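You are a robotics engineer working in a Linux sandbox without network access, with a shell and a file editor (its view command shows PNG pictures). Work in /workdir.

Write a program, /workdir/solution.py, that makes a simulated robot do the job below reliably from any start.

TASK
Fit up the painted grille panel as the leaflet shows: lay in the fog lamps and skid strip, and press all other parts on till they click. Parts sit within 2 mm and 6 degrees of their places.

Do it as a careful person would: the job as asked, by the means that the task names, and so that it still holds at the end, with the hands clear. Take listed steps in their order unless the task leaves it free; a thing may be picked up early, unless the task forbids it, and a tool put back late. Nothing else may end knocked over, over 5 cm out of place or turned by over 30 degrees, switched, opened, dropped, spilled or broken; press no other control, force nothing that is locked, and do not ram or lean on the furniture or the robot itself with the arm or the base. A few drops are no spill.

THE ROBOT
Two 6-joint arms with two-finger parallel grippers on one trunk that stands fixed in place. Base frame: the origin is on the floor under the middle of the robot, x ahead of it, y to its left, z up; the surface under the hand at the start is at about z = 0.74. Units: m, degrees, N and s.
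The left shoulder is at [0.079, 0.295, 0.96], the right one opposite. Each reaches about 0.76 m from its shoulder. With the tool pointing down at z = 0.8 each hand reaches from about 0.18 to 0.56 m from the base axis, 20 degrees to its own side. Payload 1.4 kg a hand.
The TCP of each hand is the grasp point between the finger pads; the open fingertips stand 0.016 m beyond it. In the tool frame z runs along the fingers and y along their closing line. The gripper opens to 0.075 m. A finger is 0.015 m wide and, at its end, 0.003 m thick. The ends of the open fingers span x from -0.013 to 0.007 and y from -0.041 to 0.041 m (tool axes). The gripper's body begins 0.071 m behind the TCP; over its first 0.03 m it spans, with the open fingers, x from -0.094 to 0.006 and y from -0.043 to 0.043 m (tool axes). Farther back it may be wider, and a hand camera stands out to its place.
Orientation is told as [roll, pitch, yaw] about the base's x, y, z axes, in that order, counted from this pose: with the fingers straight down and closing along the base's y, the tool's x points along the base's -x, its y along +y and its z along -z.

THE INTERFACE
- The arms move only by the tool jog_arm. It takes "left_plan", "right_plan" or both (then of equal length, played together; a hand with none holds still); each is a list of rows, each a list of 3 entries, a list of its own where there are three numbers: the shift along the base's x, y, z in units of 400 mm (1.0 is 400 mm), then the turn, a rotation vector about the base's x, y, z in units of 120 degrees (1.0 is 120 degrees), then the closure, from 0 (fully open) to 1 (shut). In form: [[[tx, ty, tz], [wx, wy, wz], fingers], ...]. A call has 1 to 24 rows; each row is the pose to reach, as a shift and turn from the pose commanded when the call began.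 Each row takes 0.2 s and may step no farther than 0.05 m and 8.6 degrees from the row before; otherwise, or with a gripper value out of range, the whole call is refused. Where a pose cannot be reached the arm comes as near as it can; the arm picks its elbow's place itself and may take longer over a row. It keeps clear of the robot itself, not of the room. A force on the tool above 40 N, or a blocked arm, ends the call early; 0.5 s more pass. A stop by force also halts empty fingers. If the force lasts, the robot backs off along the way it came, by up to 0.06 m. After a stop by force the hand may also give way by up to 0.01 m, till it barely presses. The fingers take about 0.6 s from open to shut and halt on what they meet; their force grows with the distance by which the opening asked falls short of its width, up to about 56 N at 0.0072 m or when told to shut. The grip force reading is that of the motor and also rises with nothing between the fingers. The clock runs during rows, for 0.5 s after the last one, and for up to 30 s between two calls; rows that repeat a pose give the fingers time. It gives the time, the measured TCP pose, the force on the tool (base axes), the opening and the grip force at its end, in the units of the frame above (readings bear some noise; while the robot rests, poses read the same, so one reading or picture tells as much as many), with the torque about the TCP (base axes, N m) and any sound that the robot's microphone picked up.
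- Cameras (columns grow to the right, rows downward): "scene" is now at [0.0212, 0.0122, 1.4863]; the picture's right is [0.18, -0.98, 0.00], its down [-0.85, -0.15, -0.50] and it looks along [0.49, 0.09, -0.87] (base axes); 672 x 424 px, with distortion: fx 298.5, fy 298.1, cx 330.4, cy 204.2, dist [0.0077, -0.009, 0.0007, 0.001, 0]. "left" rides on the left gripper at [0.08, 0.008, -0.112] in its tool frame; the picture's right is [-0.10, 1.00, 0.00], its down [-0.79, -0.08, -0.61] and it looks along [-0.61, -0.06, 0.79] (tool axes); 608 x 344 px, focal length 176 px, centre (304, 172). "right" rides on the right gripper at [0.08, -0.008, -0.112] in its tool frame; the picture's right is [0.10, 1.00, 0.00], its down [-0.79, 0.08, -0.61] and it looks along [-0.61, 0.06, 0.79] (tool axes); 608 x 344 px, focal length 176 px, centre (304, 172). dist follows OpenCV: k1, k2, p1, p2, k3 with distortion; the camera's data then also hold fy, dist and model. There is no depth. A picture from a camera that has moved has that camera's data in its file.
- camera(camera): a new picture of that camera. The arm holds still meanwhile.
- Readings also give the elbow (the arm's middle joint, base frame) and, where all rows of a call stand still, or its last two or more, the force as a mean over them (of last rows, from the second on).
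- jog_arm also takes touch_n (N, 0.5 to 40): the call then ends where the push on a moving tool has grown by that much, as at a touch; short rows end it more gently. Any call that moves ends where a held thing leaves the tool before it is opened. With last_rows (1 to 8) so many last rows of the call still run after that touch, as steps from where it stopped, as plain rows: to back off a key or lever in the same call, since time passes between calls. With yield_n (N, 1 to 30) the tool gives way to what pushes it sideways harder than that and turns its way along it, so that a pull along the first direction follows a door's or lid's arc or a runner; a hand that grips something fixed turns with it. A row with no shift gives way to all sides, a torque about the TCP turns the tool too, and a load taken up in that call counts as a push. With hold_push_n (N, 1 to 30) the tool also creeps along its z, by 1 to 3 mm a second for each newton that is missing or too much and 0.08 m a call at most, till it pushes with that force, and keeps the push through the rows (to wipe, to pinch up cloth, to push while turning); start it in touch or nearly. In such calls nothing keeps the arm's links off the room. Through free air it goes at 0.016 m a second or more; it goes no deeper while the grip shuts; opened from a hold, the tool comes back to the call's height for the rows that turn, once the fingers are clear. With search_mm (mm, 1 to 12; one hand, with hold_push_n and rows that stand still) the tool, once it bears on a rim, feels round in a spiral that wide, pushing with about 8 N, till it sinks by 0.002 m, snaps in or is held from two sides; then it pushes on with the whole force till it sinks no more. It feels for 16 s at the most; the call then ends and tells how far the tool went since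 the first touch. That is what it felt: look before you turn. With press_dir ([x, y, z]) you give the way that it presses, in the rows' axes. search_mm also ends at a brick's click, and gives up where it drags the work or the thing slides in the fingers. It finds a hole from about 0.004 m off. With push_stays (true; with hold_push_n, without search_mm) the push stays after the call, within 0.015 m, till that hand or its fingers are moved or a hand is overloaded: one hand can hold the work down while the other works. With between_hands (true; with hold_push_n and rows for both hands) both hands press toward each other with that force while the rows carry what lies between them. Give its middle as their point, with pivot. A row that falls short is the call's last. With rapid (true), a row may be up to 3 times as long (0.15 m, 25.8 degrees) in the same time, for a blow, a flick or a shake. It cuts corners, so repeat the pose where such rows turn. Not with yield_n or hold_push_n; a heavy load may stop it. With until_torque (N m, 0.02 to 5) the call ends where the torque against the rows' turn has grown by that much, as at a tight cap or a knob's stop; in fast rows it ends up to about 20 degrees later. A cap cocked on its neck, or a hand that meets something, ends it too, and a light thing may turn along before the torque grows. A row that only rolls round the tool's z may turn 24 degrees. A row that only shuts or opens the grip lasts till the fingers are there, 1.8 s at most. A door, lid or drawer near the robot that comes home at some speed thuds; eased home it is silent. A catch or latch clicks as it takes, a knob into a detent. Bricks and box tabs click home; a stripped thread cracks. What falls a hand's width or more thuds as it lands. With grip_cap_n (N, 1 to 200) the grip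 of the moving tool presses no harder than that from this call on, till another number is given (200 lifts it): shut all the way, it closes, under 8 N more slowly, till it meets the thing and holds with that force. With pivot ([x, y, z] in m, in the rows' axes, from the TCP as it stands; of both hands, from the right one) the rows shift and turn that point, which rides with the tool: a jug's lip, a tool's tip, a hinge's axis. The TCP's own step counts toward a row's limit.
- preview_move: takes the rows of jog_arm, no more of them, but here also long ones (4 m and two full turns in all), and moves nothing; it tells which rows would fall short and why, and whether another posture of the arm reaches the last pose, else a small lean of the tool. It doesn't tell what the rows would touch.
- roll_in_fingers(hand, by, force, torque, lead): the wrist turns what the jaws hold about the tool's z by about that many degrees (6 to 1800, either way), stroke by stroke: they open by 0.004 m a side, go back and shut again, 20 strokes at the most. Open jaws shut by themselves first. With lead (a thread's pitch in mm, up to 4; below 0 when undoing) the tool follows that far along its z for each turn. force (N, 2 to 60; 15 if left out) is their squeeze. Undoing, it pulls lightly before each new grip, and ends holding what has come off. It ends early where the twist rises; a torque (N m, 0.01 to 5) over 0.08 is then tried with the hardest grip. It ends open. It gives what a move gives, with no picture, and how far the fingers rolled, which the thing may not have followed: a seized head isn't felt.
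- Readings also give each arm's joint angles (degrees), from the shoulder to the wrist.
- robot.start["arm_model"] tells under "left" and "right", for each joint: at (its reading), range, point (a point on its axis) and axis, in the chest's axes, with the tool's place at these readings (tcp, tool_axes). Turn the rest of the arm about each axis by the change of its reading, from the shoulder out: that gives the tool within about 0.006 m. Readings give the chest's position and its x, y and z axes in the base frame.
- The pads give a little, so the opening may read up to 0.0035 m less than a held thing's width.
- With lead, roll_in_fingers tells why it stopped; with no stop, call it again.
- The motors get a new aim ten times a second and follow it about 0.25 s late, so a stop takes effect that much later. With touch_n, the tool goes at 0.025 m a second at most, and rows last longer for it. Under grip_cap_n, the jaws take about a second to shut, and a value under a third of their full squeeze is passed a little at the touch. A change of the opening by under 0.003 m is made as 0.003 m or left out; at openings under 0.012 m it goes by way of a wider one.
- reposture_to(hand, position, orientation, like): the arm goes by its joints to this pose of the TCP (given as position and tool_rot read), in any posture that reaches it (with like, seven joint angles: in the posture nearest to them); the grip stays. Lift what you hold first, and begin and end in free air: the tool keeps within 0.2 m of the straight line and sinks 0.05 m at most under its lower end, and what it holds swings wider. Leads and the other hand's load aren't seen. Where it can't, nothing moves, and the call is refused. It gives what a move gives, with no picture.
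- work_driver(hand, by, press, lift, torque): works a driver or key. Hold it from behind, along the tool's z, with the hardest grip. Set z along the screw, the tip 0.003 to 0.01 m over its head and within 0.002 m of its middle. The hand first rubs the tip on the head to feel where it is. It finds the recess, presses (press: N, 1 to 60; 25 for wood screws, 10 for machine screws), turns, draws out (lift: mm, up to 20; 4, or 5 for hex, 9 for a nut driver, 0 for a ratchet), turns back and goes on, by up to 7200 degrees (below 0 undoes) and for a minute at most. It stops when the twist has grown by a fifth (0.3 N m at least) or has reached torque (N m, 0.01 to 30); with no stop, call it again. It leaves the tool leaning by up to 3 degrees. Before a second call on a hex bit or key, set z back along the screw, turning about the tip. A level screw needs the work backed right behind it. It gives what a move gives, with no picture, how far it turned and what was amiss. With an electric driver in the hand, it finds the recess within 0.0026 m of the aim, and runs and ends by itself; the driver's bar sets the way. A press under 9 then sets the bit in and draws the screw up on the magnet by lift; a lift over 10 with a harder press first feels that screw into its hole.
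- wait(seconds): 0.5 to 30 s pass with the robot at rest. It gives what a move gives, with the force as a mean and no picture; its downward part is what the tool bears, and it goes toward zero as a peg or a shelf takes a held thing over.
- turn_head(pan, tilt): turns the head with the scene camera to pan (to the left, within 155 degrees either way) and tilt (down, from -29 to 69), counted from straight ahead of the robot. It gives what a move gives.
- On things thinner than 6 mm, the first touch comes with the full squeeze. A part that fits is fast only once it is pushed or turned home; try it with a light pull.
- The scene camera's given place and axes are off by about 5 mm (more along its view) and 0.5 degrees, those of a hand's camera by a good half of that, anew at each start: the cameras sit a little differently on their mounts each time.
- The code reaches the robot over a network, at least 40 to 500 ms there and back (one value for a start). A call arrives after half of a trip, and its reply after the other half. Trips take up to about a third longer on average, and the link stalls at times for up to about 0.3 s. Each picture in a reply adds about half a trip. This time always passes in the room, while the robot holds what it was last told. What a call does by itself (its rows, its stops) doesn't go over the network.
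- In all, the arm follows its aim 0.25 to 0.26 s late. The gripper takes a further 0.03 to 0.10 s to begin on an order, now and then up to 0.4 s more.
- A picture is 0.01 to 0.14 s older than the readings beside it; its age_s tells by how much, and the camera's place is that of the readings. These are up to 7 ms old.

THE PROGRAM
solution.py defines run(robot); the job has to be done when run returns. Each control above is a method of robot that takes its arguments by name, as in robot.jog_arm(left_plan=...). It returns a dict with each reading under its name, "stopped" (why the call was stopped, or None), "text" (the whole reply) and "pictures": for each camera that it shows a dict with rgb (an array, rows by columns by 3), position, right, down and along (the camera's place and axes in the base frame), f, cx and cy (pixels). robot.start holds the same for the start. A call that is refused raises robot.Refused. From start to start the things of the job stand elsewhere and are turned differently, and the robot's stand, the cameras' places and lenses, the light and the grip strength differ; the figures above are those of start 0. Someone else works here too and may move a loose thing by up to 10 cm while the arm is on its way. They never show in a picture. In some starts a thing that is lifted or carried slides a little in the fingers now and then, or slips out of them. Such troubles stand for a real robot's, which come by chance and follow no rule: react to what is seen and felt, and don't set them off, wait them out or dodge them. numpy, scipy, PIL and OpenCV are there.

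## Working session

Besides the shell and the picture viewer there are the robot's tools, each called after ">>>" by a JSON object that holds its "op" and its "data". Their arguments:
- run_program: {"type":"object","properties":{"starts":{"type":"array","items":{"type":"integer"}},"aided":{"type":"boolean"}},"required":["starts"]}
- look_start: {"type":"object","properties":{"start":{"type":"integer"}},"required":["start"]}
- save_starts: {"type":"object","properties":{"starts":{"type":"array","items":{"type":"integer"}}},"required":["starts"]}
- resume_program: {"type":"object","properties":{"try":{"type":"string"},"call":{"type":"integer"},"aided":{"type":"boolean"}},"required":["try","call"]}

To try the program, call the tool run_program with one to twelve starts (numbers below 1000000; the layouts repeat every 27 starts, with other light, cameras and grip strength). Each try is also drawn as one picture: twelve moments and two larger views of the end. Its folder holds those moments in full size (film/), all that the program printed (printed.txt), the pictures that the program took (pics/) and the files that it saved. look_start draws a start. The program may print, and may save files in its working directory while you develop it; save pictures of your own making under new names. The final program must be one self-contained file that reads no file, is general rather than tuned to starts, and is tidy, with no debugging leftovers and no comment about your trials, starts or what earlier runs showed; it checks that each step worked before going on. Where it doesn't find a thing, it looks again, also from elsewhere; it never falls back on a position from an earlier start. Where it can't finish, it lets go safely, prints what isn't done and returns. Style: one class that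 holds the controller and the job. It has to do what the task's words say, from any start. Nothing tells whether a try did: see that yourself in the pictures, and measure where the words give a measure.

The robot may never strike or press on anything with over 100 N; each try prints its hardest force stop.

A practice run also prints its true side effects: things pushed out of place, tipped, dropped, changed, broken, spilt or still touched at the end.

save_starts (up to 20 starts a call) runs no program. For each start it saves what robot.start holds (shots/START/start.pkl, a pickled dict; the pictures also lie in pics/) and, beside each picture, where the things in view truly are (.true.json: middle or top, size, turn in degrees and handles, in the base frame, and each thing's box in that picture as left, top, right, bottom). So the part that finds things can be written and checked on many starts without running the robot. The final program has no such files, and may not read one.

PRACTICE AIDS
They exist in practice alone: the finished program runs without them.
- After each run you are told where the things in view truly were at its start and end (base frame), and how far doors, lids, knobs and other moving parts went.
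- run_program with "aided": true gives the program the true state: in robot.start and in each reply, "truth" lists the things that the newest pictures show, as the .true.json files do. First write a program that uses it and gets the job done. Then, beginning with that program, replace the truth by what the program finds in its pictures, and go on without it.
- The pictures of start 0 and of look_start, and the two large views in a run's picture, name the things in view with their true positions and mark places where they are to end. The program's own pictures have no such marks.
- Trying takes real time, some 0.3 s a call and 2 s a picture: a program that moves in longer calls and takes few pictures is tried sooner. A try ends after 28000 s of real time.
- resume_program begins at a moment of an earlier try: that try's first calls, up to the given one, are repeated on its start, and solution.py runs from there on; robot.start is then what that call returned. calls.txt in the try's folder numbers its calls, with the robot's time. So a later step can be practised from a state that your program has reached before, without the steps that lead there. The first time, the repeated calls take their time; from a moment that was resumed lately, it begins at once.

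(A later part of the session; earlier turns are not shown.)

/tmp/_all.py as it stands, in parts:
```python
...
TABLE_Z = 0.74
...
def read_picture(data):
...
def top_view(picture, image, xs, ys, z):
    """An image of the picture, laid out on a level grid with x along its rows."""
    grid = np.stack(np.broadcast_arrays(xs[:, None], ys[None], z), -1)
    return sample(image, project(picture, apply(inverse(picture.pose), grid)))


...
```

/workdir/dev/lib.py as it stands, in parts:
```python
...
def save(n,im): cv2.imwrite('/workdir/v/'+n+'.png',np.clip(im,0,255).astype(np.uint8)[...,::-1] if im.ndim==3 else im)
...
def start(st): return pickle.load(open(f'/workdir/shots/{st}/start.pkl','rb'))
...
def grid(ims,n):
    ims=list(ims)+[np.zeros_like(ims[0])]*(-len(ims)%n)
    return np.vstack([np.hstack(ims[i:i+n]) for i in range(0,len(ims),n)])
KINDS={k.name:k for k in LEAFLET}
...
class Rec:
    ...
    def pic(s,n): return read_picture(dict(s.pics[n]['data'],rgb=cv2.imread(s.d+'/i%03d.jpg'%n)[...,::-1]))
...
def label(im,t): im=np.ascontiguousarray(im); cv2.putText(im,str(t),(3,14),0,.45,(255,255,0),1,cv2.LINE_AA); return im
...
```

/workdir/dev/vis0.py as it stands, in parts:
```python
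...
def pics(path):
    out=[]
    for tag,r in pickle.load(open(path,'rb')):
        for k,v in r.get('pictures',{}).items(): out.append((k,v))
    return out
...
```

```bash
cd /workdir && cat src/d_plan.py
```

```text
# Planning. The room is a map of heights; a plan is a list of carries, each with one hand and one grip.

MAP_CELL, MAP_CORNER, MAP_SIZE = MM, np.array([0.0, -0.9]), (1100, 1800)
PLATFORM_LOW, PLATFORM_HIGH = np.array([-1, -0.44, 0.8]), np.array([0.166, 0.44, 0.875])
FINGER_LENGTH = FINGER_SECTIONS[0][0] * MM
PAD = np.array([0.5, 0, 13]) * MM
WIDEST = 0.075
STOPOVER_COST = 25


def finger_points(gap):
    """Points on the outside of both fingers, in the tool's frame."""
    sections = np.array(FINGER_SECTIONS)[::-1]
    levels = [16.9, 12, 5, -3, -11, -20, -32, -46, -66]
    back, front, inner, outer = (np.interp(levels, sections[:, 0], column) for column in sections.T[1:])
    around = [(front, inner), (front, outer), ((front + back) / 2, 0.8 * outer), (back, inner + 2.5)]
    return np.vstack([np.column_stack([x, side * (y + gap / 2 / MM), levels]) for side in (1, -1) for x, y in around]) * MM


def hand_points():
    """Points on the gripper's body, the wrist and the hand camera, in the tool's frame."""
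    body = prism([(x, y) for x in np.linspace(-94, 6, 5) for y in np.linspace(-43, 43, 5)], -101, -71)
    wrist = prism(circle(70, -44)[::3], -135, -175)
    camera = prism([(x, y) for x in (-15, 0, 15) for y in (-24, 0, 24)], -22, 0)
    return np.vstack([body, wrist, apply(shift(80, 0, -112) @ turn("y", -38 * DEG), camera)]) * MM


HAND_POINTS = hand_points()


def platform_gap(points):
    return np.maximum(points - PLATFORM_HIGH, PLATFORM_LOW - points).max(-1).min(-1)


def map_cells(points):
    cells = np.clip((points[..., :2] - MAP_CORNER) / MAP_CELL, 0, np.subtract(MAP_SIZE, 1)).astype(np.int32)
    return cells[..., 0], cells[..., 1]


def make_room(bodies, ground):
    """Heights with these bodies on the ground: as they are, and with a margin round everything."""
    heights = ground.copy()
    solids = [apply(pose, solid) for shape, pose in bodies for solid in shape.solids]
    for solid in sorted(solids, key=lambda corners: corners[:, 2].max()):
        cv2.fillConvexPoly(heights, cv2.convexHull(np.column_stack(map_cells(solid)[::-1])), solid[:, 2].max())
    return SimpleNamespace(fine=heights, coarse=cv2.dilate(heights, np.ones((25, 25), np.uint8)))


def clearance(heights, points):
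    return (points[..., 2] - heights[map_cells(points)]).min(-1)


def lying(kind, x, y, yaw, tilt):
    """Pose of a part on the table, with its middle over x and y."""
    rest = turn("x", tilt) @ shift(z=-kind.height / 2)
    return shift(x, y, TABLE_Z - apply(rest, kind.shape.corners)[:, 2].min()) @ turn("z", yaw) @ rest


def list_grips(kind):
    """Tool poses in the part's frame, with the width between the jaws and a cost for each."""
    grips = []
    for spin, width in ((0, kind.width), (90 * DEG, kind.length)):
        for from_end in (0.025, 0.055, 0.085) if kind in SLATS else (kind.length / 2,):
            along = min(from_end - kind.length / 2, 0)
            for pitch in np.arange(-152, 153, 4) * DEG if 0 < width < WIDEST else ():
                hand = turn("z", spin) @ turn("y", pitch) @ FINGERS_DOWN @ shift(*-PAD)
                level = kind.sunk + 2.5 * MM - apply(hand, finger_points(0)[::9])[:, 2].min()
                if kind.tilt:
                    level = kind.sunk + 5.5 * MM
                grips.append((shift(along, 0, level) @ hand, width, (along / 0.03) ** 2 + 30 * (width > 0.07)))
    return [np.array(column) for column in zip(*grips)]


def list_variants(kind):
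    """Ways to hold a part at one place: turned so that it looks the same and, if it is long, leaning a little."""
    leans = turn("x", np.arange(-28, 29, 4) * DEG if kind.length > 0.07 else np.zeros(1))
    leans = shift(z=-apply(leans, kind.shape.corners)[..., 2].min(-1)) @ leans
    return (kind.turns[:, None] @ leans).reshape(-1, 4, 4)


def pose_costs(arm, room, tools, widths):
    """How awkward it is to bring the tool down into each of these poses; infinite where it cannot be done."""
    costs = np.full(len(tools), np.inf)
    chosen = np.flatnonzero(tools[:, 2, 2] < -0.45)
    for rise in (0.04, 0):
        joints = joints_for(arm, shift(z=rise) @ tools[chosen])
        slack = np.minimum(joints - JOINT_LOW, JOINT_HIGH - joints) / DEG
        chosen, joints, slack = (values[slack.min(1) > 3] for values in (chosen, joints, slack))
    tools, read = tools[chosen], SHOULDER[arm.name] @ forward(joints)
    cost = (np.arccos(np.minimum(-tools[:, 2, 2], 1)) / (15 * DEG)) ** 2 + 120 * np.abs(tools[:, 2, 1])
    cost += (np.maximum(60 - joints[:, 2] / DEG, 0) / 7) ** 2 + 0.5 * np.maximum(10 - slack.min(1), 0)
    headroom = clearance(room.coarse, apply(tools, HAND_POINTS)) / MM
    cost += np.where(headroom < 4, np.inf, 0.5 * np.maximum(15 - headroom, 0))
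    for width in np.unique(widths[chosen]):
        same = widths[chosen] == width
        points = np.vstack([finger_points(width + 12 * MM), HAND_POINTS])
        gap = np.minimum(platform_gap(apply(tools[same], points)) + 3 * MM, platform_gap(apply(read[same], points))) / MM
        cost[same] += np.where(gap < 2, np.inf, np.maximum(10 - gap, 0))
        for spare, penalty in ((2, 60), (7, 30), (13, 10), (22, 3)):
            points = apply(tools[same], finger_points(width + spare * MM))
            cost[same] += penalty * (clearance(room.fine, points) < 0.5 * MM)
    for name, failed in room.failures:
        cost += 25 * (name == arm.name) * (norm((tools - failed)[:, :3, 3]) < 0.02) * (norm((tools - failed)[:, :3, 0]) < 0.2)
    costs[chosen] = cost
    return costs


def grip_costs(arms, room, kind, poses):
    """For each pose of a part, each arm and each grip: the least cost, and the variant that has it."""
    grips, widths, _ = list_grips(kind)
    tools = poses[:, None, None] @ (list_variants(kind)[:, None] @ grips)
    widths = np.broadcast_to(widths, tools.shape[:3]).ravel()
    costs = np.stack([pose_costs(arm, room, tools.reshape(-1, 4, 4), widths).reshape(tools.shape[:3]) for arm in arms], 1)
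    return costs.min(2), costs.argmin(2)


def free_places(room, table, kind, tilt):
    """Some poses in which a part can be put down in between."""
    random = np.random.default_rng(len(room.failures))
    poses = lying(kind, random.uniform(0.23, 0.55, 3000), random.normal(0, 0.25, 3000), random.uniform(0, 7, 3000), tilt)
    cells = map_cells(apply(poses, 1.3 * kind.shape.points[::7]))
    return poses[((room.coarse[cells] < TABLE_Z + MM) & table[cells]).all(1)][:70]


def plan_carry(arms, room, table, part, seat):
    """The first carry of the easiest way to bring a part to a seat, by way of the table if that helps."""
    kind = part.kind
    grips, widths, extra = list_grips(kind)
    poses = np.array([part.pose, seat])
    costs, variants = grip_costs(arms, room, kind, shift(z=[0, 3 * MM]) @ poses)
    onward = np.array([np.inf, 0])
    if (costs.sum(0) + extra).min() > STOPOVER_COST + (costs[1] + extra).min() + costs[0].min() - 1e-6 or np.isinf(costs.sum(0)).all():
        stops = free_places(room, table, kind, part.tilt)
        stop_costs, stop_variants = grip_costs(arms, room, kind, stops)
        poses, costs, variants = np.vstack([poses, stops]), np.vstack([costs, stop_costs]), np.vstack([variants, stop_variants])
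        onward = np.append(onward, np.full(len(stops), np.inf))
        for _ in range(2):
            onward[2:] = STOPOVER_COST + (costs[2:] + extra + (costs + onward[:, None, None]).min(0)).min((1, 2))
    totals = costs[0] + extra + costs + onward[:, None, None]
    goal, hand, grip = np.unravel_index(totals.argmin(), totals.shape)
    start, end = (poses[k] @ list_variants(kind)[variants[k, hand, grip]] for k in (0, goal))
    return SimpleNamespace(cost=totals.min(), arm=arms[hand], part=part, grip=grips[grip], width=widths[grip],
                           approach=inverse(part.pose) @ start @ grips[grip], end=end, seat=seat if goal == 1 else None)
```

```bash
cd /workdir && cat src/f_job.py
```

```text
FRICTION = np.array([0.17, 0.33, 0.26, 0.15, 0.19, 0.16]) * DEG
STIFFNESS = np.array([80, 80, 80, 10, 10, 10])
PARKED = {"left": shift(0.12, 0.56, 1.0) @ turn("z", 70 * DEG) @ FINGERS_DOWN,
          "right": shift(0.12, -0.56, 1.0) @ turn("z", -70 * DEG) @ FINGERS_DOWN}


class GrilleFitter:
    """The controller and the job. A step that fails raises RuntimeError and is tried again from a fresh look."""

    def __init__(self, robot):
        self.robot = robot
        self.arms = [SimpleNamespace(name=name, belief=new_belief(STATE_SIGMA), joints=np.zeros(6), play=0.0,
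                                     opening=WIDEST, held=None, parked=False) for name in SHOULDER]
        self.panel, self.room, self.ground, self.table = None, None, None, None
        self.parts, self.failures, self.clicks = [], [], 0
        self.note(robot.start)
        for arm in self.arms:
            arm.belief.mean[GIVE], arm.command = GIVE_MEAN, arm.reading
            arm.mount = inverse(arm.reading) @ read_picture(robot.start["pictures"][arm.name]).pose

    # Moving

    def note(self, reply):
        for arm in self.arms:
            reading = shift(*reply[arm.name + "_position"])
            reading[:3, :3] = Rotation.from_euler("xyz", reply[arm.name + "_tool_rot"], degrees=True).as_matrix()
            self.follow(arm, reading @ FINGERS_DOWN)
            arm.gap, arm.force = reply[arm.name + "_gripper_width"], np.array(reply[arm.name + "_wrist_force"])
        self.clicks += reply["text"].count("snap")

    def follow(self, arm, reading):
        joints = backward(inverse(SHOULDER[arm.name]) @ reading)
        step = joints - arm.joints
        arm.reading, arm.joints, arm.play = reading, joints, np.clip(arm.play - step[0] / GIVE_MEAN[0], -1, 1)
        keep = np.exp(-norm(step) / 0.6 - min(10 * norm(step), 0.03))
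        stretched = 1 + max(50 - joints[2] / DEG, 0) / 8
        loosen(arm.belief, LOCAL, LOCAL_SIGMA * stretched * np.sqrt(1 - keep**2), keep)

    def tool(self, arm, states=None):
        return true_tool(arm, arm.belief.mean if states is None else states, arm.joints)

    def jog(self, arm, waypoints, speed):
        """Commands a list of joint angles; raises if the arm is stopped on the way."""
        poses = [arm.command]
        for goal in SHOULDER[arm.name] @ forward(np.clip(waypoints, JOINT_LOW, JOINT_HIGH)):
            step = to_vector(inverse(poses[-1]) @ goal)
            count = int(max(5 * norm(step[:3]) / speed, norm(step[3:]) / (8 * DEG))) + 1
            poses += list(poses[-1] @ to_pose(np.outer(np.arange(1, count + 1) / count, step)))
        for first in range(1, len(poses), 24):
            batch = np.array(poses[first:first + 24])
            rows = [[(step[:3] / 0.4).tolist(), (step[3:] / DEG / 120).tolist(), max(1 - arm.opening / WIDEST, 0)]
                    for step in difference(batch, arm.command)]
            reply = self.robot.jog_arm(**{arm.name + "_plan": rows})
            self.note(reply)
            arm.parked, arm.command = False, batch[-1]
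            if reply["stopped"] or "out of reach" in reply["text"]:
                arm.command = arm.reading
                raise RuntimeError(f"the {arm.name} arm was held up: {reply['stopped'] or 'out of reach'}")

    def steer(self, arm, waypoints, speed, free=True):
        """Goes through joint readings, leading each joint by its friction. Returns how far off the tool ends."""
        lead = np.clip(backward(inverse(SHOULDER[arm.name]) @ arm.command) - arm.joints, -FRICTION, FRICTION)
        commands = []
        for last, joints in zip([arm.joints, *waypoints], waypoints):
            sliding = FRICTION * np.sign(joints - last)
            lead = sliding + (lead - sliding) * np.exp(-np.abs(joints - last) / (0.15 * DEG))
            commands.append(joints + lead)
        self.jog(arm, commands + commands[-1:] * 2, speed)
        error = difference(arm.reading, SHOULDER[arm.name] @ forward(np.clip(waypoints[-1], JOINT_LOW, JOINT_HIGH)))
        if free and norm(error[:3]) < 8 * MM:
            arm.command = nudged(arm.command, arm.command[:3, 3], 0.3 * error)
        return error[:3]

    def go(self, arm, *tools, speed=0.06, free=True):
        """Takes the tool along straight lines through poses in the room."""
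        route = [self.tool(arm)]
        for tool in tools:
            step = to_vector(inverse(route[-1]) @ tool)
            count = int(6 * norm(step[:3]) / speed) + 1
            route += list(route[-1] @ to_pose(np.outer(np.arange(1, count + 1) / count, step)))
        return self.steer(arm, joints_for(arm, np.array(route[1:])), 0.2, free)

    def set_jaws(self, arm, opening):
        arm.opening = opening
        self.jog(arm, [arm.joints] * 5, 0.2)

    def rise(self, arm, height):
        self.go(arm, shift(z=height) @ self.tool(arm))

    def touch_down(self, arm, tool):
        """Lowers the tool a little past a pose, and farther if need be, until something bears it."""
        for beyond in (5 * MM, 10 * MM, 16 * MM):
            if self.go(arm, shift(z=-beyond) @ tool, speed=0.04, free=False)[2] > 2.5 * MM:
                return
        raise RuntimeError(f"the {arm.name} hand met nothing on its way down")

    def press(self, arm, forces=(12, 20, 27, 33)):
        """Bears straight down, harder each time, until there is a click; tells whether there was one."""
        joints, clicks, gain = arm.joints, self.clicks, 1.0
        heights = apply(forward(joints + 1e-5 * np.eye(7, 6)), PAD)[:, 2]
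        per_newton = (heights[6] - heights[:6]) / 1e-5 / STIFFNESS
        for force in forces:
            self.jog(arm, [joints + gain * force * per_newton] * 3, 0.06)
            gain = np.clip(gain * force / max(norm(arm.force), 1), 0.6, 1.3)
            if self.clicks > clicks:
                break
        self.jog(arm, [arm.joints - 0.08 * norm(arm.force) * per_newton] * 3, 0.06)
        return self.clicks > clicks

    def travel(self, arm, tool):
        """Up, across and down to a pose, drawing the arm in on the way if something tall stands there."""
        for other in self.arms:
            if other is not arm and not other.parked:
                self.park(other)
        self.cross(arm, joints_for(arm, tool))

    def park(self, arm):
        self.cross(arm, backward(inverse(SHOULDER[arm.name]) @ PARKED[arm.name]))
        arm.parked = True

    def cross(self, arm, goal):
        count = int(np.abs((goal - arm.joints) * [1.5, 1, 1, 1, 1, 1]).max() / (6 * DEG)) + 2
        direct = true_tool(arm, arm.belief.mean, np.linspace(arm.joints, goal, count))
        points = np.vstack([finger_points(arm.gap), HAND_POINTS])
        if arm.held:
            points = np.vstack([points, apply(self.in_hand(arm), arm.held.kind.shape.points[::5])])
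        inward = unit((SHOULDER[arm.name] - direct)[:, :2, 3]) * np.minimum(3 * np.sin(np.linspace(0, np.pi, count)), 1)[:, None]
        routes = []
        for pull in (0, -0.04, 0.04, -0.08, 0.08, -0.14, 0.14, 0.2):
            route = shift(*(pull * inward).T) @ direct
            level = (route[:, 2, 3] - clearance(self.room.coarse, apply(route, points))).max() + 0.022
            route[:, 2, 3] = np.maximum(route[:, 2, 3], min(level, 0.87))
            cramped = np.maximum(0.01 - platform_gap(apply(route, points)), 0).sum()
            blocked = (clearance(self.room.coarse, apply(route, points)) < 0).sum()
            routes.append((abs(pull) + 20 * cramped + blocked, route))
        joints = joints_for(arm, min(routes, key=lambda entry: entry[0])[1])
        self.steer(arm, np.vstack([joints[:1], joints, joints[-1:], goal]), 0.12 if arm.held else 0.22)

    # Seeing

    def take_picture(self, camera):
        reply = self.robot.camera(camera=camera)
        self.clicks += reply["text"].count("snap")
        return read_picture(reply["pictures"][camera])

    def hand_bodies(self, arm):
        return [(FINGERS[side], shift(y=side * arm.gap / 2)) for side in FINGERS] + [(PALM, shift())]

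    def camera(self, arm, states):
        return self.tool(arm, states) @ arm.mount @ to_pose(states[..., MOUNT])

    def in_view(self, arm, leaving_out):
        """The bodies that may hide something from a hand's camera, in its frame."""
        bodies = moved(self.tool(arm), self.hand_bodies(arm))
        bodies += [(part.kind.shape, self.part_pose(arm) if part is arm.held else part.pose) for part in self.parts
                   if not any(part is other for other in leaving_out)]
        return moved(inverse(self.camera(arm, arm.belief.mean)), bodies)

    def look(self, arm):
        """Takes a picture with a hand's camera and learns from the panel in it where the hand truly is."""
        picture = self.take_picture(arm.name)
        self.follow(arm, picture.pose @ inverse(arm.mount))
        fitted = [part for part in self.parts if part.fitted and part.kind not in SLATS]
        fit = trace(picture, arm.belief, lambda states: inverse(self.camera(arm, states)),
                    [(PANEL, self.panel)] + [(part.kind.shape, part.pose) for part in fitted], self.in_view(arm, fitted))
        picture.placed = fit.share > 0.6 and fit.length > 30
        if picture.placed:
            arm.belief = fit
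        return picture

    def attend(self, arm, pose, about, sigma):
        """Starts a new estimate of the pose of a part: in the room or, if it is held, in the tool's frame."""
        arm.focus = pose, about
        loosen(arm.belief, PART, np.multiply(sigma, [MM, MM, MM, DEG, DEG, DEG]))

    def in_hand(self, arm, states=None):
        return nudged(*arm.focus, (arm.belief.mean if states is None else states)[..., PART])

    def part_pose(self, arm, states=None):
        return self.tool(arm, states) @ self.in_hand(arm, states) if arm.held else self.in_hand(arm, states)

    def sight(self, arm, picture, part):
        """Fits a part to a picture; tells whether it is there."""
        others = self.in_view(arm, [part]) + [(PANEL, inverse(self.camera(arm, arm.belief.mean)) @ self.panel)]
        fit = trace(picture, arm.belief, lambda states: inverse(self.camera(arm, states)) @ self.part_pose(arm, states),
                    [(part.kind.shape, shift())], others)
        if fit.share > 0.5:
            arm.belief = fit
            part.pose = self.part_pose(arm)
        return fit.share > 0.5

    def assume_level(self, arm, pose, points, level, sigma):
        """Takes in that the lowest of some points, which ride on pose(arm, states), lies at a height."""
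        lowest = points[apply(pose(arm), points)[:, 2].argmin()]
        arm.belief = adjust(arm.belief, lambda states: apply(pose(arm, states), lowest)[:, 2:] - level, sigma)

    def calibrate(self, arm):
        """Finds the hand's camera against its fingers, then the arm's errors from views of the panel."""
        side = np.sign(SHOULDER[arm.name][1, 3])
        centre = apply(self.panel, [-0.1 * side, -0.03, 0])
        centre[0] = min(centre[0], 0.45)
        bearing = np.arctan2(*(centre - SHOULDER[arm.name][:3, 3])[1::-1])
        self.travel(arm, shift(0.4, 0.42 * side, 0.86) @ turn("y", 10 * DEG) @ FINGERS_DOWN)
        for opening in (WIDEST, 0.025):
            self.set_jaws(arm, opening)
            fit = trace(self.take_picture(arm.name), arm.belief,
                        lambda states: inverse(arm.mount @ to_pose(states[..., MOUNT])), self.hand_bodies(arm), [])
            if fit.share > 0.5:
                arm.belief = fit
        arm.opening = WIDEST
        placed = 0
        for yaw, pitch, height in ((0, -10, 0.11), (70, -10, 0.08), (30, -32, 0.08), (-40, -5, 0.08), (0, 0, 0.13)):
            self.travel(arm, shift(*centre) @ shift(z=height) @ turn("z", bearing + side * yaw * DEG)
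                        @ turn("y", pitch * DEG) @ FINGERS_DOWN)
            placed += self.look(arm).placed
            if placed == 4:
                break
        if placed < 2:
            raise RuntimeError(f"the {arm.name} hand's camera doesn't find the panel")

    # Handling

    def map_room(self, leaving_out=None):
        self.room = make_room([(PANEL, self.panel)] + [(part.kind.shape, part.pose) for part in self.parts
                                                       if part is not leaving_out], self.ground)
        self.room.failures = self.failures

    def hover(self, plan, height):
        """The pose over a part from which the fingers come down round it."""
        grasp = plan.part.pose @ plan.approach
        top = apply(plan.part.pose, plan.part.kind.shape.corners)[:, 2].max()
        return shift(z=top + height - apply(grasp, finger_points(plan.width + 0.02))[:, 2].min()) @ grasp

    def inspect(self, plan):
        """Looks closely at a part on the table."""
        arm, part, kind = plan.arm, plan.part, plan.part.kind
        self.map_room()
        arm.opening = plan.width + 0.02
        self.travel(arm, self.hover(plan, 0.03))
        yaw_doubt = 15 if part.tilt else 0.5 / kind.length if kind.length else 0
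        self.attend(arm, part.pose, apply(part.pose, kind.shape.centre), [6, 6, 0, 0, 0, yaw_doubt])
        if not self.sight(arm, self.look(arm), part):
            raise RuntimeError(f"the {kind.name} isn't where it was")

    def pick(self, plan):
        arm, part = plan.arm, plan.part
        self.map_room(part)
        arm.opening = plan.width + next((spare for spare in (16 * MM, 12 * MM, 9 * MM) if clearance(
            self.room.fine, apply(part.pose @ plan.approach, finger_points(plan.width + spare + 4 * MM))) > 0), 6 * MM)
        self.go(arm, self.hover(plan, 0.008))
        self.sight(arm, self.look(arm), part)
        grasp, tips = part.pose @ plan.approach, finger_points(arm.gap)
        self.go(arm, self.hover(plan, 0.004), free=False)
        self.touch_down(arm, shift(z=TABLE_Z - apply(grasp, tips)[:, 2].min()) @ grasp)
        if apply(self.tool(arm), tips)[:, 2].min() > TABLE_Z + 8 * MM:
            raise RuntimeError(f"the fingers met something beside the {part.kind.name}")
        self.assume_level(arm, self.tool, tips, TABLE_Z + 0.2 * MM, 0.4 * MM)
        self.sight(arm, self.look(arm), part)
        for _ in range(4):
            if norm(self.go(arm, part.pose @ plan.approach, free=not part.tilt)) < MM:
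                break
        self.set_jaws(arm, 0)
        if abs(arm.gap + MM - plan.width) > 1.5 * MM:
            raise RuntimeError(f"the fingers missed the {part.kind.name}")
        slip = to_vector(shift(*-PAD) @ inverse(self.tool(arm)) @ part.pose @ plan.approach @ shift(*PAD))
        arm.held = part
        self.attend(arm, nudged(inverse(plan.grip), PAD, slip * [1, 0, 1, 0, 1, 0]), PAD, [0.7, 0.4, 0.4, 1, 1, 1])
        self.sight(arm, self.look(arm), part)
        self.rise(arm, 0.015)

    def check_grip(self, arm):
        """Looks where the held part is against the hand and the panel; it may have slid in the fingers."""
        picture = self.look(arm)
        loosen(arm.belief, PART, [0.2 * MM, 0.05 * MM, 0.1 * MM, 0.1 * DEG, 0.4 * DEG, 0.1 * DEG], 1)
        self.sight(arm, picture, arm.held)

    def holding_at(self, arm, pose, height=0.0):
        return shift(z=height) @ pose @ inverse(self.in_hand(arm))

    def insert(self, plan):
        """Dips the held part at its place, and at points round it, until it sinks in."""
        arm, kind = plan.arm, plan.part.kind
        self.travel(arm, self.holding_at(arm, plan.end, kind.stub + 0.016))
        self.check_grip(arm)
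        self.go(arm, self.holding_at(arm, plan.end, kind.stub + 0.005))
        drift = np.zeros(6)
        for dip in range(30):
            self.check_grip(arm)
            aim = shift(*0.4 * MM * dip**0.5 * turn("z", 2.4 * dip)[:2, 0]) @ plan.end
            led = nudged(aim, aim[:3, 3], -drift)
            self.go(arm, self.holding_at(arm, self.part_pose(arm), 4 * MM * (dip > 0)),
                    *[self.holding_at(arm, led, kind.stub + height * MM) for height in (4, 3, -9)], speed=0.03, free=False)
            error = difference(self.part_pose(arm), aim)
            if error[2] < max(kind.stub - 4.5 * MM, 1.2 * MM):
                return
            drift += 0.5 * error * [1, 1, 0, 0, 0, 1]
        raise RuntimeError(f"the {kind.name} doesn't go in")

    def let_go(self, arm):
        self.set_jaws(arm, arm.gap + 0.01)
        arm.held = None
        self.rise(arm, 0.04)
```

```bash
cd /workdir && cat dev/hooks.py dev/e6.py dev/lib.py dev/rd.sh dev/build.sh
```

```text
# ---- dev hooks ----
import pickle as _pk, time as _time, re as _re, traceback as _tb
np.set_printoptions(precision=1,suppress=True,linewidth=220)
_LOG=open('log.txt','w'); _REC=[]; _S=SimpleNamespace(n=0,clock=0,pic=None,fits=[],truth={},calls=0,t0=_time.time())
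U=np.array([MM,MM,MM,DEG,DEG,DEG]); KINDS={k.name:k for k in LEAFLET}
def log(*a): print('%4d %6.1f'%(_S.calls,_S.clock),*a,file=_LOG,flush=True)
def rpy(T): return Rotation.from_matrix((T@FINGERS_DOWN)[:3,:3]).as_euler('xyz',degrees=True).round().astype(int)
def _things(r):
    t=r.get('truth') or []
    return t['things'] if isinstance(t,dict) else t
class Tap:
    def __init__(s,r): s.r=r; s.start=r.start; _S.truth=_things(r.start)
    def __getattr__(s,name):
        f=getattr(s.r,name)
        if name=='Refused': return f
        def g(**kw):
            r=f(**kw); _S.calls+=1; _S.clock=r.get('clock',_S.clock); _S.last=r
            if name=='camera':
                _S.n+=1; _S.truth=_things(r); d=r['pictures'][kw['camera']]
                cv2.imwrite('i%03d.jpg'%_S.n,np.asarray(d['rgb'])[...,::-1],[cv2.IMWRITE_JPEG_QUALITY,97,cv2.IMWRITE_JPEG_SAMPLING_FACTOR,cv2.IMWRITE_JPEG_SAMPLING_FACTOR_444])
                _REC.append(dict(what='pic',n=_S.n,cam=kw['camera'],data={k:v for k,v in d.items() if k!='rgb'},truth=_S.truth,call=_S.calls))
            else:
                extra=[l for l in r['text'].split('\n') if l.strip() and 'joints allow' not in l and not _re.match(r'(left_|right_|chest|head|clock|truth|stops so far)',l)]
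                opts={k:v for k,v in kw.items() if 'plan' not in k and k!='press_dir'}; h='left' if 'left_plan' in kw else 'right'
                if extra or opts or r.get('stopped'): log('   ',name,opts,'F',r.get(h+'_wrist_force'),'w',r.get(h+'_gripper_width'),r.get('stopped') or '',' | '.join(extra)[:400])
            return r
        return g
_trace=trace
def _name(shape):
    return next((k.name for k in LEAFLET+[BLOCK] if k.shape is shape),'panel' if shape is PANEL else 'palm' if shape is PALM else 'f1' if shape is FINGERS[1] else 'f-1' if shape is FINGERS[-1] else '?')
def trace(picture,belief,place,bodies,others):
    f=_trace(picture,belief,place,bodies,others)
    _REC.append(dict(what='fit',n=_S.n,name=_name(bodies[0][0]),T0=place(belief.mean),T=place(f.mean),bodies=[(_name(s),p) for s,p in bodies],others=[(_name(s),p) for s,p in others],share=f.share,length=f.length,surprise=f.surprise))
    log('      #%d fit %s share %.2f len %d surprise %.1f'%(_S.n,_REC[-1]['name'],f.share,f.length,f.surprise))
    return f
def dump(): _pk.dump(_REC,open('rec.pkl','wb'))
def truth_parts(T):
    return [SimpleNamespace(kind=KINDS[t['name']],tilt=KINDS[t['name']].tilt,fitted=False,pose=lying(KINDS[t['name']],*t['centre'][:2],t['yaw']*DEG,KINDS[t['name']].tilt)) for t in T if t['name'] in KINDS]
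def true_of(part):
    c=apply(part.pose,part.kind.shape.centre); L=[t for t in _S.truth if t['name']==part.kind.name]
    if not L: return None
    t=min(L,key=lambda t:norm(t['centre']-c)); return 'est-true %s yaw %s tilt %s z %s'%((c-t['centre'])*1e3,t['yaw'],t['tilt'],t['foot_top_z'])
def run(robot):
    j=GrilleFitter(Tap(robot))
    try: body(j)
    except Exception: log(_tb.format_exc()); print(_tb.format_exc()[-600:])
    dump()
def setup(j):
    j.parts=truth_parts(_S.truth); j.ground=np.full(MAP_SIZE,TABLE_Z,np.float32); j.table=np.ones(MAP_SIZE,bool)
    j.panel=find_panel(read_picture(j.robot.start['pictures']['scene'])); j.map_room()
    for a in j.arms: j.park(a)
    j.robot.turn_head(pan=0,tilt=60); j.take_picture('scene'); j.parts=truth_parts(_S.truth); j.map_room()
    for a in j.arms: j.calibrate(a)
def err(j,arm,seat): return to_vector(inverse(seat)@j.part_pose(arm))/U
def body(j):
    setup(j); _steer=j.steer; _cg=j.check_grip; cur=[None]
    def steer(arm,w,speed,free=True):
        e=_steer(arm,w,speed,free); log('      steer',len(w),free,e/MM,'F',arm.force); return e
    def cg(arm): _cg(arm); log('  at',difference(j.part_pose(arm),cur[0].end)/U,'grip',(to_vector(j.in_hand(arm)@cur[0].grip)/U),true_of(arm.held))
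    j.steer=steer; j.check_grip=cg
    for kind in [SLATS[3],SLATS[0],FOG_LAMP,LAMP_RING,RUNNING_LAMP,SENSOR,TOWING_COVER,FRONT_CAMERA,RADAR_COVER,SKID_STRIP]:
      try:
        plans=[]
        for p in j.parts:
            if p.kind is kind: j.map_room(p); plans.append(plan_carry(j.arms,j.room,j.table,p,j.panel@kind.seats[-1 if kind is SENSOR else 0]))
        plan=cur[0]=min(plans,key=lambda p:p.cost); arm,part=plan.arm,plan.part
        log('PART',kind.name,arm.name,plan.cost.round(),rpy(part.pose@plan.approach),rpy(plan.end@plan.grip))
        if plan.seat is None: continue
        j.inspect(plan); j.pick(plan); log('picked gap',arm.gap,true_of(part))
        j.insert(plan); j.check_grip(arm)
        log('pressed',j.press(arm) if len(kind.clips) else j.press(arm,(4,7))); j.check_grip(arm)
        j.let_go(arm); part.fitted=True; part.pose=plan.seat; j.look(arm); log('END',true_of(part))
      except RuntimeError as e:
        log('FAIL',e); j.let_go(arm)
    for a in j.arms: j.park(a)
    j.take_picture('scene')
"""dev: load the src pieces into one namespace, with a tap on trace()"""
import glob,pickle,json,time,sys,os
_src=''.join(open(f).read() for f in sorted(glob.glob('/workdir/src/[a-y]_*.py')))
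_src=_src.replace("    fit.share = fit.length /","    fit.dbg=(edges,targets,weight,misfit(state),project(picture, apply(place(state), edges.points)))\n    fit.share = fit.length /")
open('/tmp/_all.py','w').write(_src)
exec(compile(_src,'/tmp/_all.py','exec'))
np.set_printoptions(precision=2,suppress=True,linewidth=200)
def save(n,im): cv2.imwrite('/workdir/v/'+n+'.png',np.clip(im,0,255).astype(np.uint8)[...,::-1] if im.ndim==3 else im)
def toolread(r,h):
    T=shift(*r[h+'_position']); T[:3,:3]=Rotation.from_euler('xyz',r[h+'_tool_rot'],degrees=True).as_matrix(); return T@FINGERS_DOWN
def oldlog(st):
    D=f'/workdir/runs/006_start{st}'; L=pickle.load(open(D+'/log.pkl','rb'))
    for i,(t,r) in enumerate(L):
        if t.startswith('cam'): yield t,(lambda r=r:read_picture(list(pickle.load(open(D+'/'+r['pictures'],'rb')).values())[0])),L[i-1][1]
def start(st): return pickle.load(open(f'/workdir/shots/{st}/start.pkl','rb'))
def truth(st): return json.load(open(f'/workdir/shots/{st}/pics/000_scene.true.json'))['things']
def draw(pic,fits,box=None,z=2,size=None):
    if box is None: box=(0,0,pic.rgb.shape[1],pic.rgb.shape[0])
    x0,y0,x1,y1=[int(v) for v in box]
    if size: z=size/(x1-x0)
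    M=np.array([[z,0,(0.5-x0)*z-.5],[0,z,(0.5-y0)*z-.5]])
    im=cv2.warpAffine(pic.rgb,M,(int(round((x1-x0)*z)),int(round((y1-y0)*z))),flags=cv2.INTER_CUBIC).clip(0,255).astype(np.uint8)
    for f in fits:
        if not hasattr(f,'dbg'): continue
        e,t,w,r,px=f.dbg
        for p,ww,rr,w0 in zip(px,w,r,e.weight):
            q=M@[*p,1]; cv2.circle(im,(int(q[0]*16),int(q[1]*16)),12,(0,255,0) if abs(rr)<1 and ww>.3*w0 else (255,0,0),-1,cv2.LINE_AA,4)
    return im
def grid(ims,n):
    ims=list(ims)+[np.zeros_like(ims[0])]*(-len(ims)%n)
    return np.vstack([np.hstack(ims[i:i+n]) for i in range(0,len(ims),n)])
KINDS={k.name:k for k in LEAFLET}
def truth_parts(T):
    out=[]
    for t in T:
        k=KINDS.get(t['name'])
        if k: out.append(SimpleNamespace(kind=k,tilt=k.tilt,pose=lying(k,*t['centre'][:2],t['yaw']*DEG,k.tilt),seat=None))
    return out
def rpy(T): return Rotation.from_matrix((T@FINGERS_DOWN)[:3,:3]).as_euler('xyz',degrees=True).round().astype(int)
SHAPES={k.name:k.shape for k in LEAFLET+[BLOCK]}; SHAPES.update({'panel':PANEL,'palm':PALM,'f1':FINGERS[1],'f-1':FINGERS[-1]})
class Rec:
    def __init__(s,name):
        s.d='/workdir/runs/'+name; s.R=pickle.load(open(s.d+'/rec.pkl','rb')); s.pics={r['n']:r for r in s.R if r['what']=='pic'}; s.fits=[r for r in s.R if r['what']=='fit']
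    def pic(s,n): return read_picture(dict(s.pics[n]['data'],rgb=cv2.imread(s.d+'/i%03d.jpg'%n)[...,::-1]))
def bod(L): return [(SHAPES[n],p) for n,p in L if n in SHAPES]
def asfit(pic,f,key='T'):
    e=outline(pic,moved(f[key],bod(f['bodies'])),bod(f['others'])); px=project(pic,e.points)
    return SimpleNamespace(dbg=(e,px,e.weight,0*e.weight,px))
def label(im,t): im=np.ascontiguousarray(im); cv2.putText(im,str(t),(3,14),0,.45,(255,255,0),1,cv2.LINE_AA); return im
def crop(pic,f,fits,half=45,size=300,t=''):
    c=project(pic,apply(f['T'],bod(f['bodies'])[0][0].centre)); c=np.clip(c,30,[578,314]); return label(draw(pic,fits,(c[0]-half,c[1]-half,int(c[0]-half)+2*half,int(c[1]-half)+2*half),size=size),t)
def plot(series,w=300,h=200,t='',lim=None):
    im=np.full((h,w,3),255,np.uint8); A=np.vstack([np.column_stack(s) for s in series]); lo,hi=(A.min(0),A.max(0)) if lim is None else np.array(lim,float)
    for s,c in zip(series,[(200,0,0),(0,0,220),(0,150,0),(200,120,0),(0,0,0),(150,0,150)]*9):
        P=((np.column_stack(s)-lo)/(hi-lo+1e-9)*[w-20,-(h-36)]+[10,h-16]).astype(np.int32); cv2.polylines(im,[P],False,c,1,cv2.LINE_AA)
        for p in P: cv2.circle(im,tuple(int(v) for v in p),2,c,-1)
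    cv2.putText(im,'%s y %.2f..%.2f'%(t,lo[1],hi[1]),(3,12),0,.4,(0,0,0),1,cv2.LINE_AA); cv2.putText(im,'x %.2f..%.2f'%(lo[0],hi[0]),(3,h-3),0,.4,(0,0,0),1,cv2.LINE_AA); im[:,-1]=0; im[-1]=0; return im
#!/bin/sh
# usage: rd.sh runfolder  -> filtered log
sed -E 's/[|]? ?[^|]*joints allow[^|]*//' runs/$1/log.txt | grep -v '^ *$' | grep -v 'fit panel share [01].[09]' | cut -c1-200
#!/bin/sh
# usage: build.sh [experiment.py]  (no argument: the final program)
cd /workdir; if [ -n "$1" ]; then cat src/[a-y]_*.py dev/hooks.py "$@" > solution.py; else cat src/[a-z]_*.py > solution.py; fi; python3 -m py_compile solution.py && wc -l solution.py
```

```bash
cd /workdir && ls runs/012_start8 | head -20; ls runs/012_start8/film | head -20; ls shots/0 shots/0/pics; python3 -c "
import json
d=json.load(open('shots/0/pics/000_scene.true.json'))
print(d.keys())
for t in d['things']: print(t)
"; df -h /workdir | tail -1; ls runs/*.png
```

```text
calls.txt
film
film.png
i001.jpg
i002.jpg
i003.jpg
i004.jpg
i005.jpg
i006.jpg
i007.jpg
i008.jpg
i009.jpg
i010.jpg
i011.jpg
i012.jpg
i013.jpg
i014.jpg
i015.jpg
i016.jpg
i017.jpg
00_0s.png
01_24s.png
02_54s.png
03_86s.png
04_113s.png
05_150s.png
06_203s.png
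07_251s.png
08_316s.png
09_398s.png
10_495s.png
11_579s.png
shots/0:
pics
start.pkl

shots/0/pics:
000_left.json
000_left.png
000_left.true.json
000_right.json
000_right.png
000_right.true.json
000_scene.json
000_scene.png
000_scene.true.json
dict_keys(['time_s', 'things'])
{'name': 'fog lamp', 'centre': [0.41, 0.502, 0.758], 'size': [0.048, 0.048, 0.036], 'yaw': -97.0, 'tilt': 0, 'foot_top_z': [0.74, 0.776], 'box': [179, 176, 199, 195]}
{'name': 'fog lamp', 'centre': [0.27, 0.518, 0.758], 'size': [0.048, 0.048, 0.036], 'yaw': 159.0, 'tilt': 0, 'foot_top_z': [0.74, 0.776], 'box': [151, 218, 174, 238]}
{'name': 'skid strip', 'centre': [0.457, -0.327, 0.746], 'size': [0.3, 0.024, 0.012], 'yaw': 3.0, 'tilt': 0, 'foot_top_z': [0.74, 0.752], 'box': [473, 174, 495, 274]}
{'name': 'longest chrome slat', 'centre': [0.283, 0.222, 0.747], 'size': [0.24, 0.012, 0.014], 'yaw': 88.0, 'tilt': 0, 'foot_top_z': [0.74, 0.754], 'box': [227, 232, 316, 256]}
{'name': 'long chrome slat', 'centre': [0.324, -0.047, 0.747], 'size': [0.214, 0.012, 0.014], 'yaw': -82.0, 'tilt': 0, 'foot_top_z': [0.74, 0.754], 'box': [334, 242, 417, 252]}
{'name': 'short chrome slat', 'centre': [0.401, -0.177, 0.747], 'size': [0.188, 0.012, 0.014], 'yaw': 7.0, 'tilt': 0, 'foot_top_z': [0.74, 0.754], 'box': [421, 198, 434, 264]}
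{'name': 'shortest chrome slat', 'centre': [0.367, 0.075, 0.747], 'size': [0.162, 0.012, 0.014], 'yaw': 96.0, 'tilt': 0, 'foot_top_z': [0.74, 0.754], 'box': [302, 219, 363, 230]}
{'name': 'lamp ring', 'centre': [0.545, 0.39, 0.749], 'size': [0.057, 0.057, 0.018], 'yaw': 129.0, 'tilt': 0, 'foot_top_z': [0.74, 0.757]}
{'name': 'lamp ring', 'centre': [0.384, 0.355, 0.749], 'size': [0.057, 0.057, 0.018], 'yaw': 76.0, 'tilt': 0, 'foot_top_z': [0.74, 0.757], 'box': [225, 192, 246, 213]}
{'name': 'running lamp', 'centre': [0.443, 0.574, 0.749], 'size': [0.072, 0.016, 0.019], 'yaw': -1.0, 'tilt': 0, 'foot_top_z': [0.74, 0.759], 'box': [164, 163, 180, 185]}
{'name': 'running lamp', 'centre': [0.235, 0.173, 0.749], 'size': [0.072, 0.016, 0.019], 'yaw': 96.0, 'tilt': 0, 'foot_top_z': [0.74, 0.759], 'box': [270, 259, 299, 269]}
{'name': 'parking sensor', 'centre': [0.621, 0.162, 0.75], 'size': [0.022, 0.022, 0.021], 'yaw': -51.0, 'tilt': 0, 'foot_top_z': [0.74, 0.761], 'box': [316, 143, 324, 152]}
{'name': 'parking sensor', 'centre': [0.464, -0.256, 0.75], 'size': [0.022, 0.022, 0.021], 'yaw': -4.0, 'tilt': 0, 'foot_top_z': [0.74, 0.761], 'box': [452, 208, 463, 217]}
{'name': 'radar cover', 'centre': [0.616, 0.063, 0.748], 'size': [0.046, 0.024, 0.017], 'yaw': -98.0, 'tilt': 0, 'foot_top_z': [0.74, 0.757], 'box': [342, 148, 358, 157]}
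{'name': 'front camera', 'centre': [0.582, -0.162, 0.751], 'size': [0.026, 0.022, 0.027], 'yaw': -16.0, 'tilt': 90, 'foot_top_z': [0.74, 0.762], 'box': [418, 168, 429, 179]}
{'name': 'towing eye cover', 'centre': [0.271, -0.242, 0.748], 'size': [0.031, 0.031, 0.017], 'yaw': 130.0, 'tilt': 0, 'foot_top_z': [0.74, 0.757], 'box': [446, 274, 460, 288]}
/dev/vda        252G  2.5G   79G   4% /ls: cannot access 'runs/*.png': No such file or directory
```

```bash
cd /workdir && rm -f v/*.png && cat > /tmp/a.py <<'E'
exec(open('/workdir/dev/lib.py').read())
R=Rec('012_start8'); p=R.pic(1)
save('a',cv2.resize(p.rgb,None,fx=2.2,fy=2.2,interpolation=cv2.INTER_CUBIC))
E
python3 /tmp/a.py
```

```text
(no output)
```

View /workdir/v/a.png

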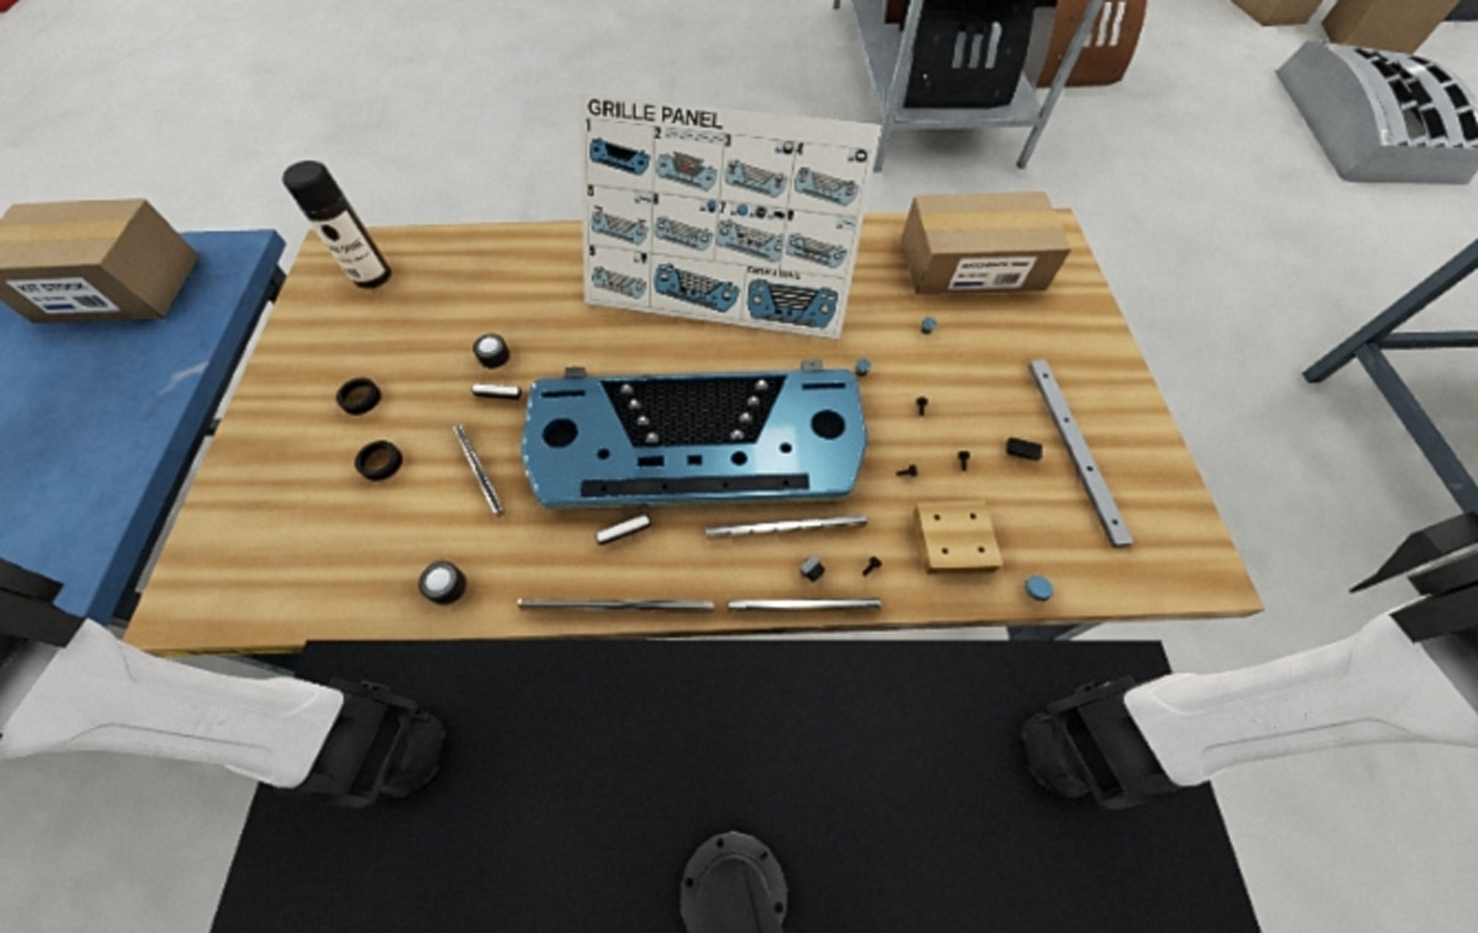

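```bash
cd /workdir && cat > /tmp/a.py <<'E'
exec(open('/workdir/dev/lib.py').read())
import collections
D=collections.defaultdict(dict)
for f in glob.glob('shots/*/pics/*.true.json'):
    for t in json.load(open(f))['things']:
        if t['name'] not in KINDS or 'rivet' in t['name']: D[t['name']][f.split('/')[1]]=t
for r in ['012_start8','012_start13','011_start8','010_start5']:
    for p in Rec(r).pics.values():
        for t in p['truth']:
            if t['name'] not in KINDS or 'rivet' in t['name']: D[t['name']][r]=t
for n,v in D.items():
    print(n,len(v))
    for s,t in list(v.items())[:4]: print('  ',s,{k:x for k,x in t.items() if k not in('name','box')})
E
python3 /tmp/a.py | cut -c1-220; dev/rd.sh 012_start8 | grep -E 'PART|snap|pressed|END|FAIL|pop' | cut -c1-170
```

```text
  34   86.0 PART longest chrome slat left 8.0 [  0 -24 -91] [  0 -24 -88]
  82  174.4     jog_arm {} F [0.5, 0.0, 21.9] w 0.0109  heard: snap
  83  177.6 pressed True
  87  182.4 END est-true [-0.8 -5.8 -0. ] yaw -88.0 tilt 0 z [0.772, 0.786]
  87  182.4 PART shortest chrome slat left 0.0 [ 0 -4 32] [  0  -4 -88]
  90  192.2 FAIL the shortest chrome slat isn't where it was
  92  197.1 PART fog lamp left 0.0 [  0   0 -92] [0 0 2]
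 116  238.8 pressed False
 120  243.6 END est-true [-1.3 -6.5  3. ] yaw -29.0 tilt 0 z [0.758, 0.794]
 120  243.6 PART lamp ring left 0.0 [  0   0 -26] [0 0 2]
 141  280.7     jog_arm {} F [-0.9, 0.6, 19.3] w 0.0558  heard: snap
 142  282.9 pressed True
 146  287.8 END est-true [-1.3 -5.5 -0.3] yaw 1.0 tilt 0 z [0.774, 0.792]
 146  287.8 PART running lamp left 0.0 [  0   0 -95] [  0   0 -88]
 172  332.4     jog_arm {} F [-1.6, 0.9, 17.6] w 0.0149  heard: snap
 173  335.0 pressed True
 177  339.9 END est-true [-1.4 -6.2  0.5] yaw 92.0 tilt 0 z [0.766, 0.785]
 177  339.9 PART parking sensor right 1.0 [   0    8 -100] [  0   8 -13]
 200  384.9     jog_arm {} F [0.0, 1.3, 12.8] w 0.0205  heard: snap
 201  387.2 pressed True
 205  392.0 END est-true [-1.5 -5.5  0.5] yaw -179.0 tilt 0 z [0.762, 0.783]
 205  392.0 PART towing eye cover right 0.0 [   0    0 -111] [0 0 2]
 232  442.3     jog_arm {} F [1.0, 1.0, 17.3] w 0.0295  heard: snap
 233  445.0 pressed True
 237  449.8 END est-true [-1.7 -6.  -0.5] yaw 3.0 tilt 0 z [0.766, 0.783]
 237  449.8 PART front camera left 43.0 [   0   -2 -139] [ 0 -2 81]
 237  449.8 PART radar cover right 4.0 [   0  -20 -106] [  0 -20  92]
 266  507.2     jog_arm {} F [1.3, 2.5, 20.9] w 0.0226  heard: snap
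 267  510.9 pressed True
 271  515.7 END est-true [-0.8 -6.1  0.5] yaw 92.0 tilt 0 z [0.766, 0.783]
 271  515.7 PART skid strip right 0.0 [ 0 -4  7] [ 0 -4 92]
 295  561.4 pressed False
 299  566.0 END est-true [-1.7 -6.4  0. ] yaw 92.0 tilt 0 z [0.771, 0.783]Traceback (most recent call last):
  File "/tmp/a.py", line 8, in <module>
    for p in Rec(r).pics.values():
             ~~~^^^
  File "<string>", line 43, in __init__
FileNotFoundError: [Errno 2] No such file or directory: '/workdir/runs/010_start5/rec.pkl'
```

```bash
cd /workdir && rm -f v/*.png && cat > /tmp/a.py <<'E'
exec(open('/workdir/dev/lib.py').read())
ims=[]
for st in (3,9,22,4,12,18):
    p=read_picture(start(st)['pictures']['scene'])
    xs,ys=np.arange(1.1,0.1,-.0025),np.arange(.9,-.9,-.0025)
    ims.append(label(top_view(p,p.rgb,xs,ys,TABLE_Z).astype(np.uint8),st))
save('a',grid(ims,2))
E
python3 /tmp/a.py
```

```text
(no output)
```

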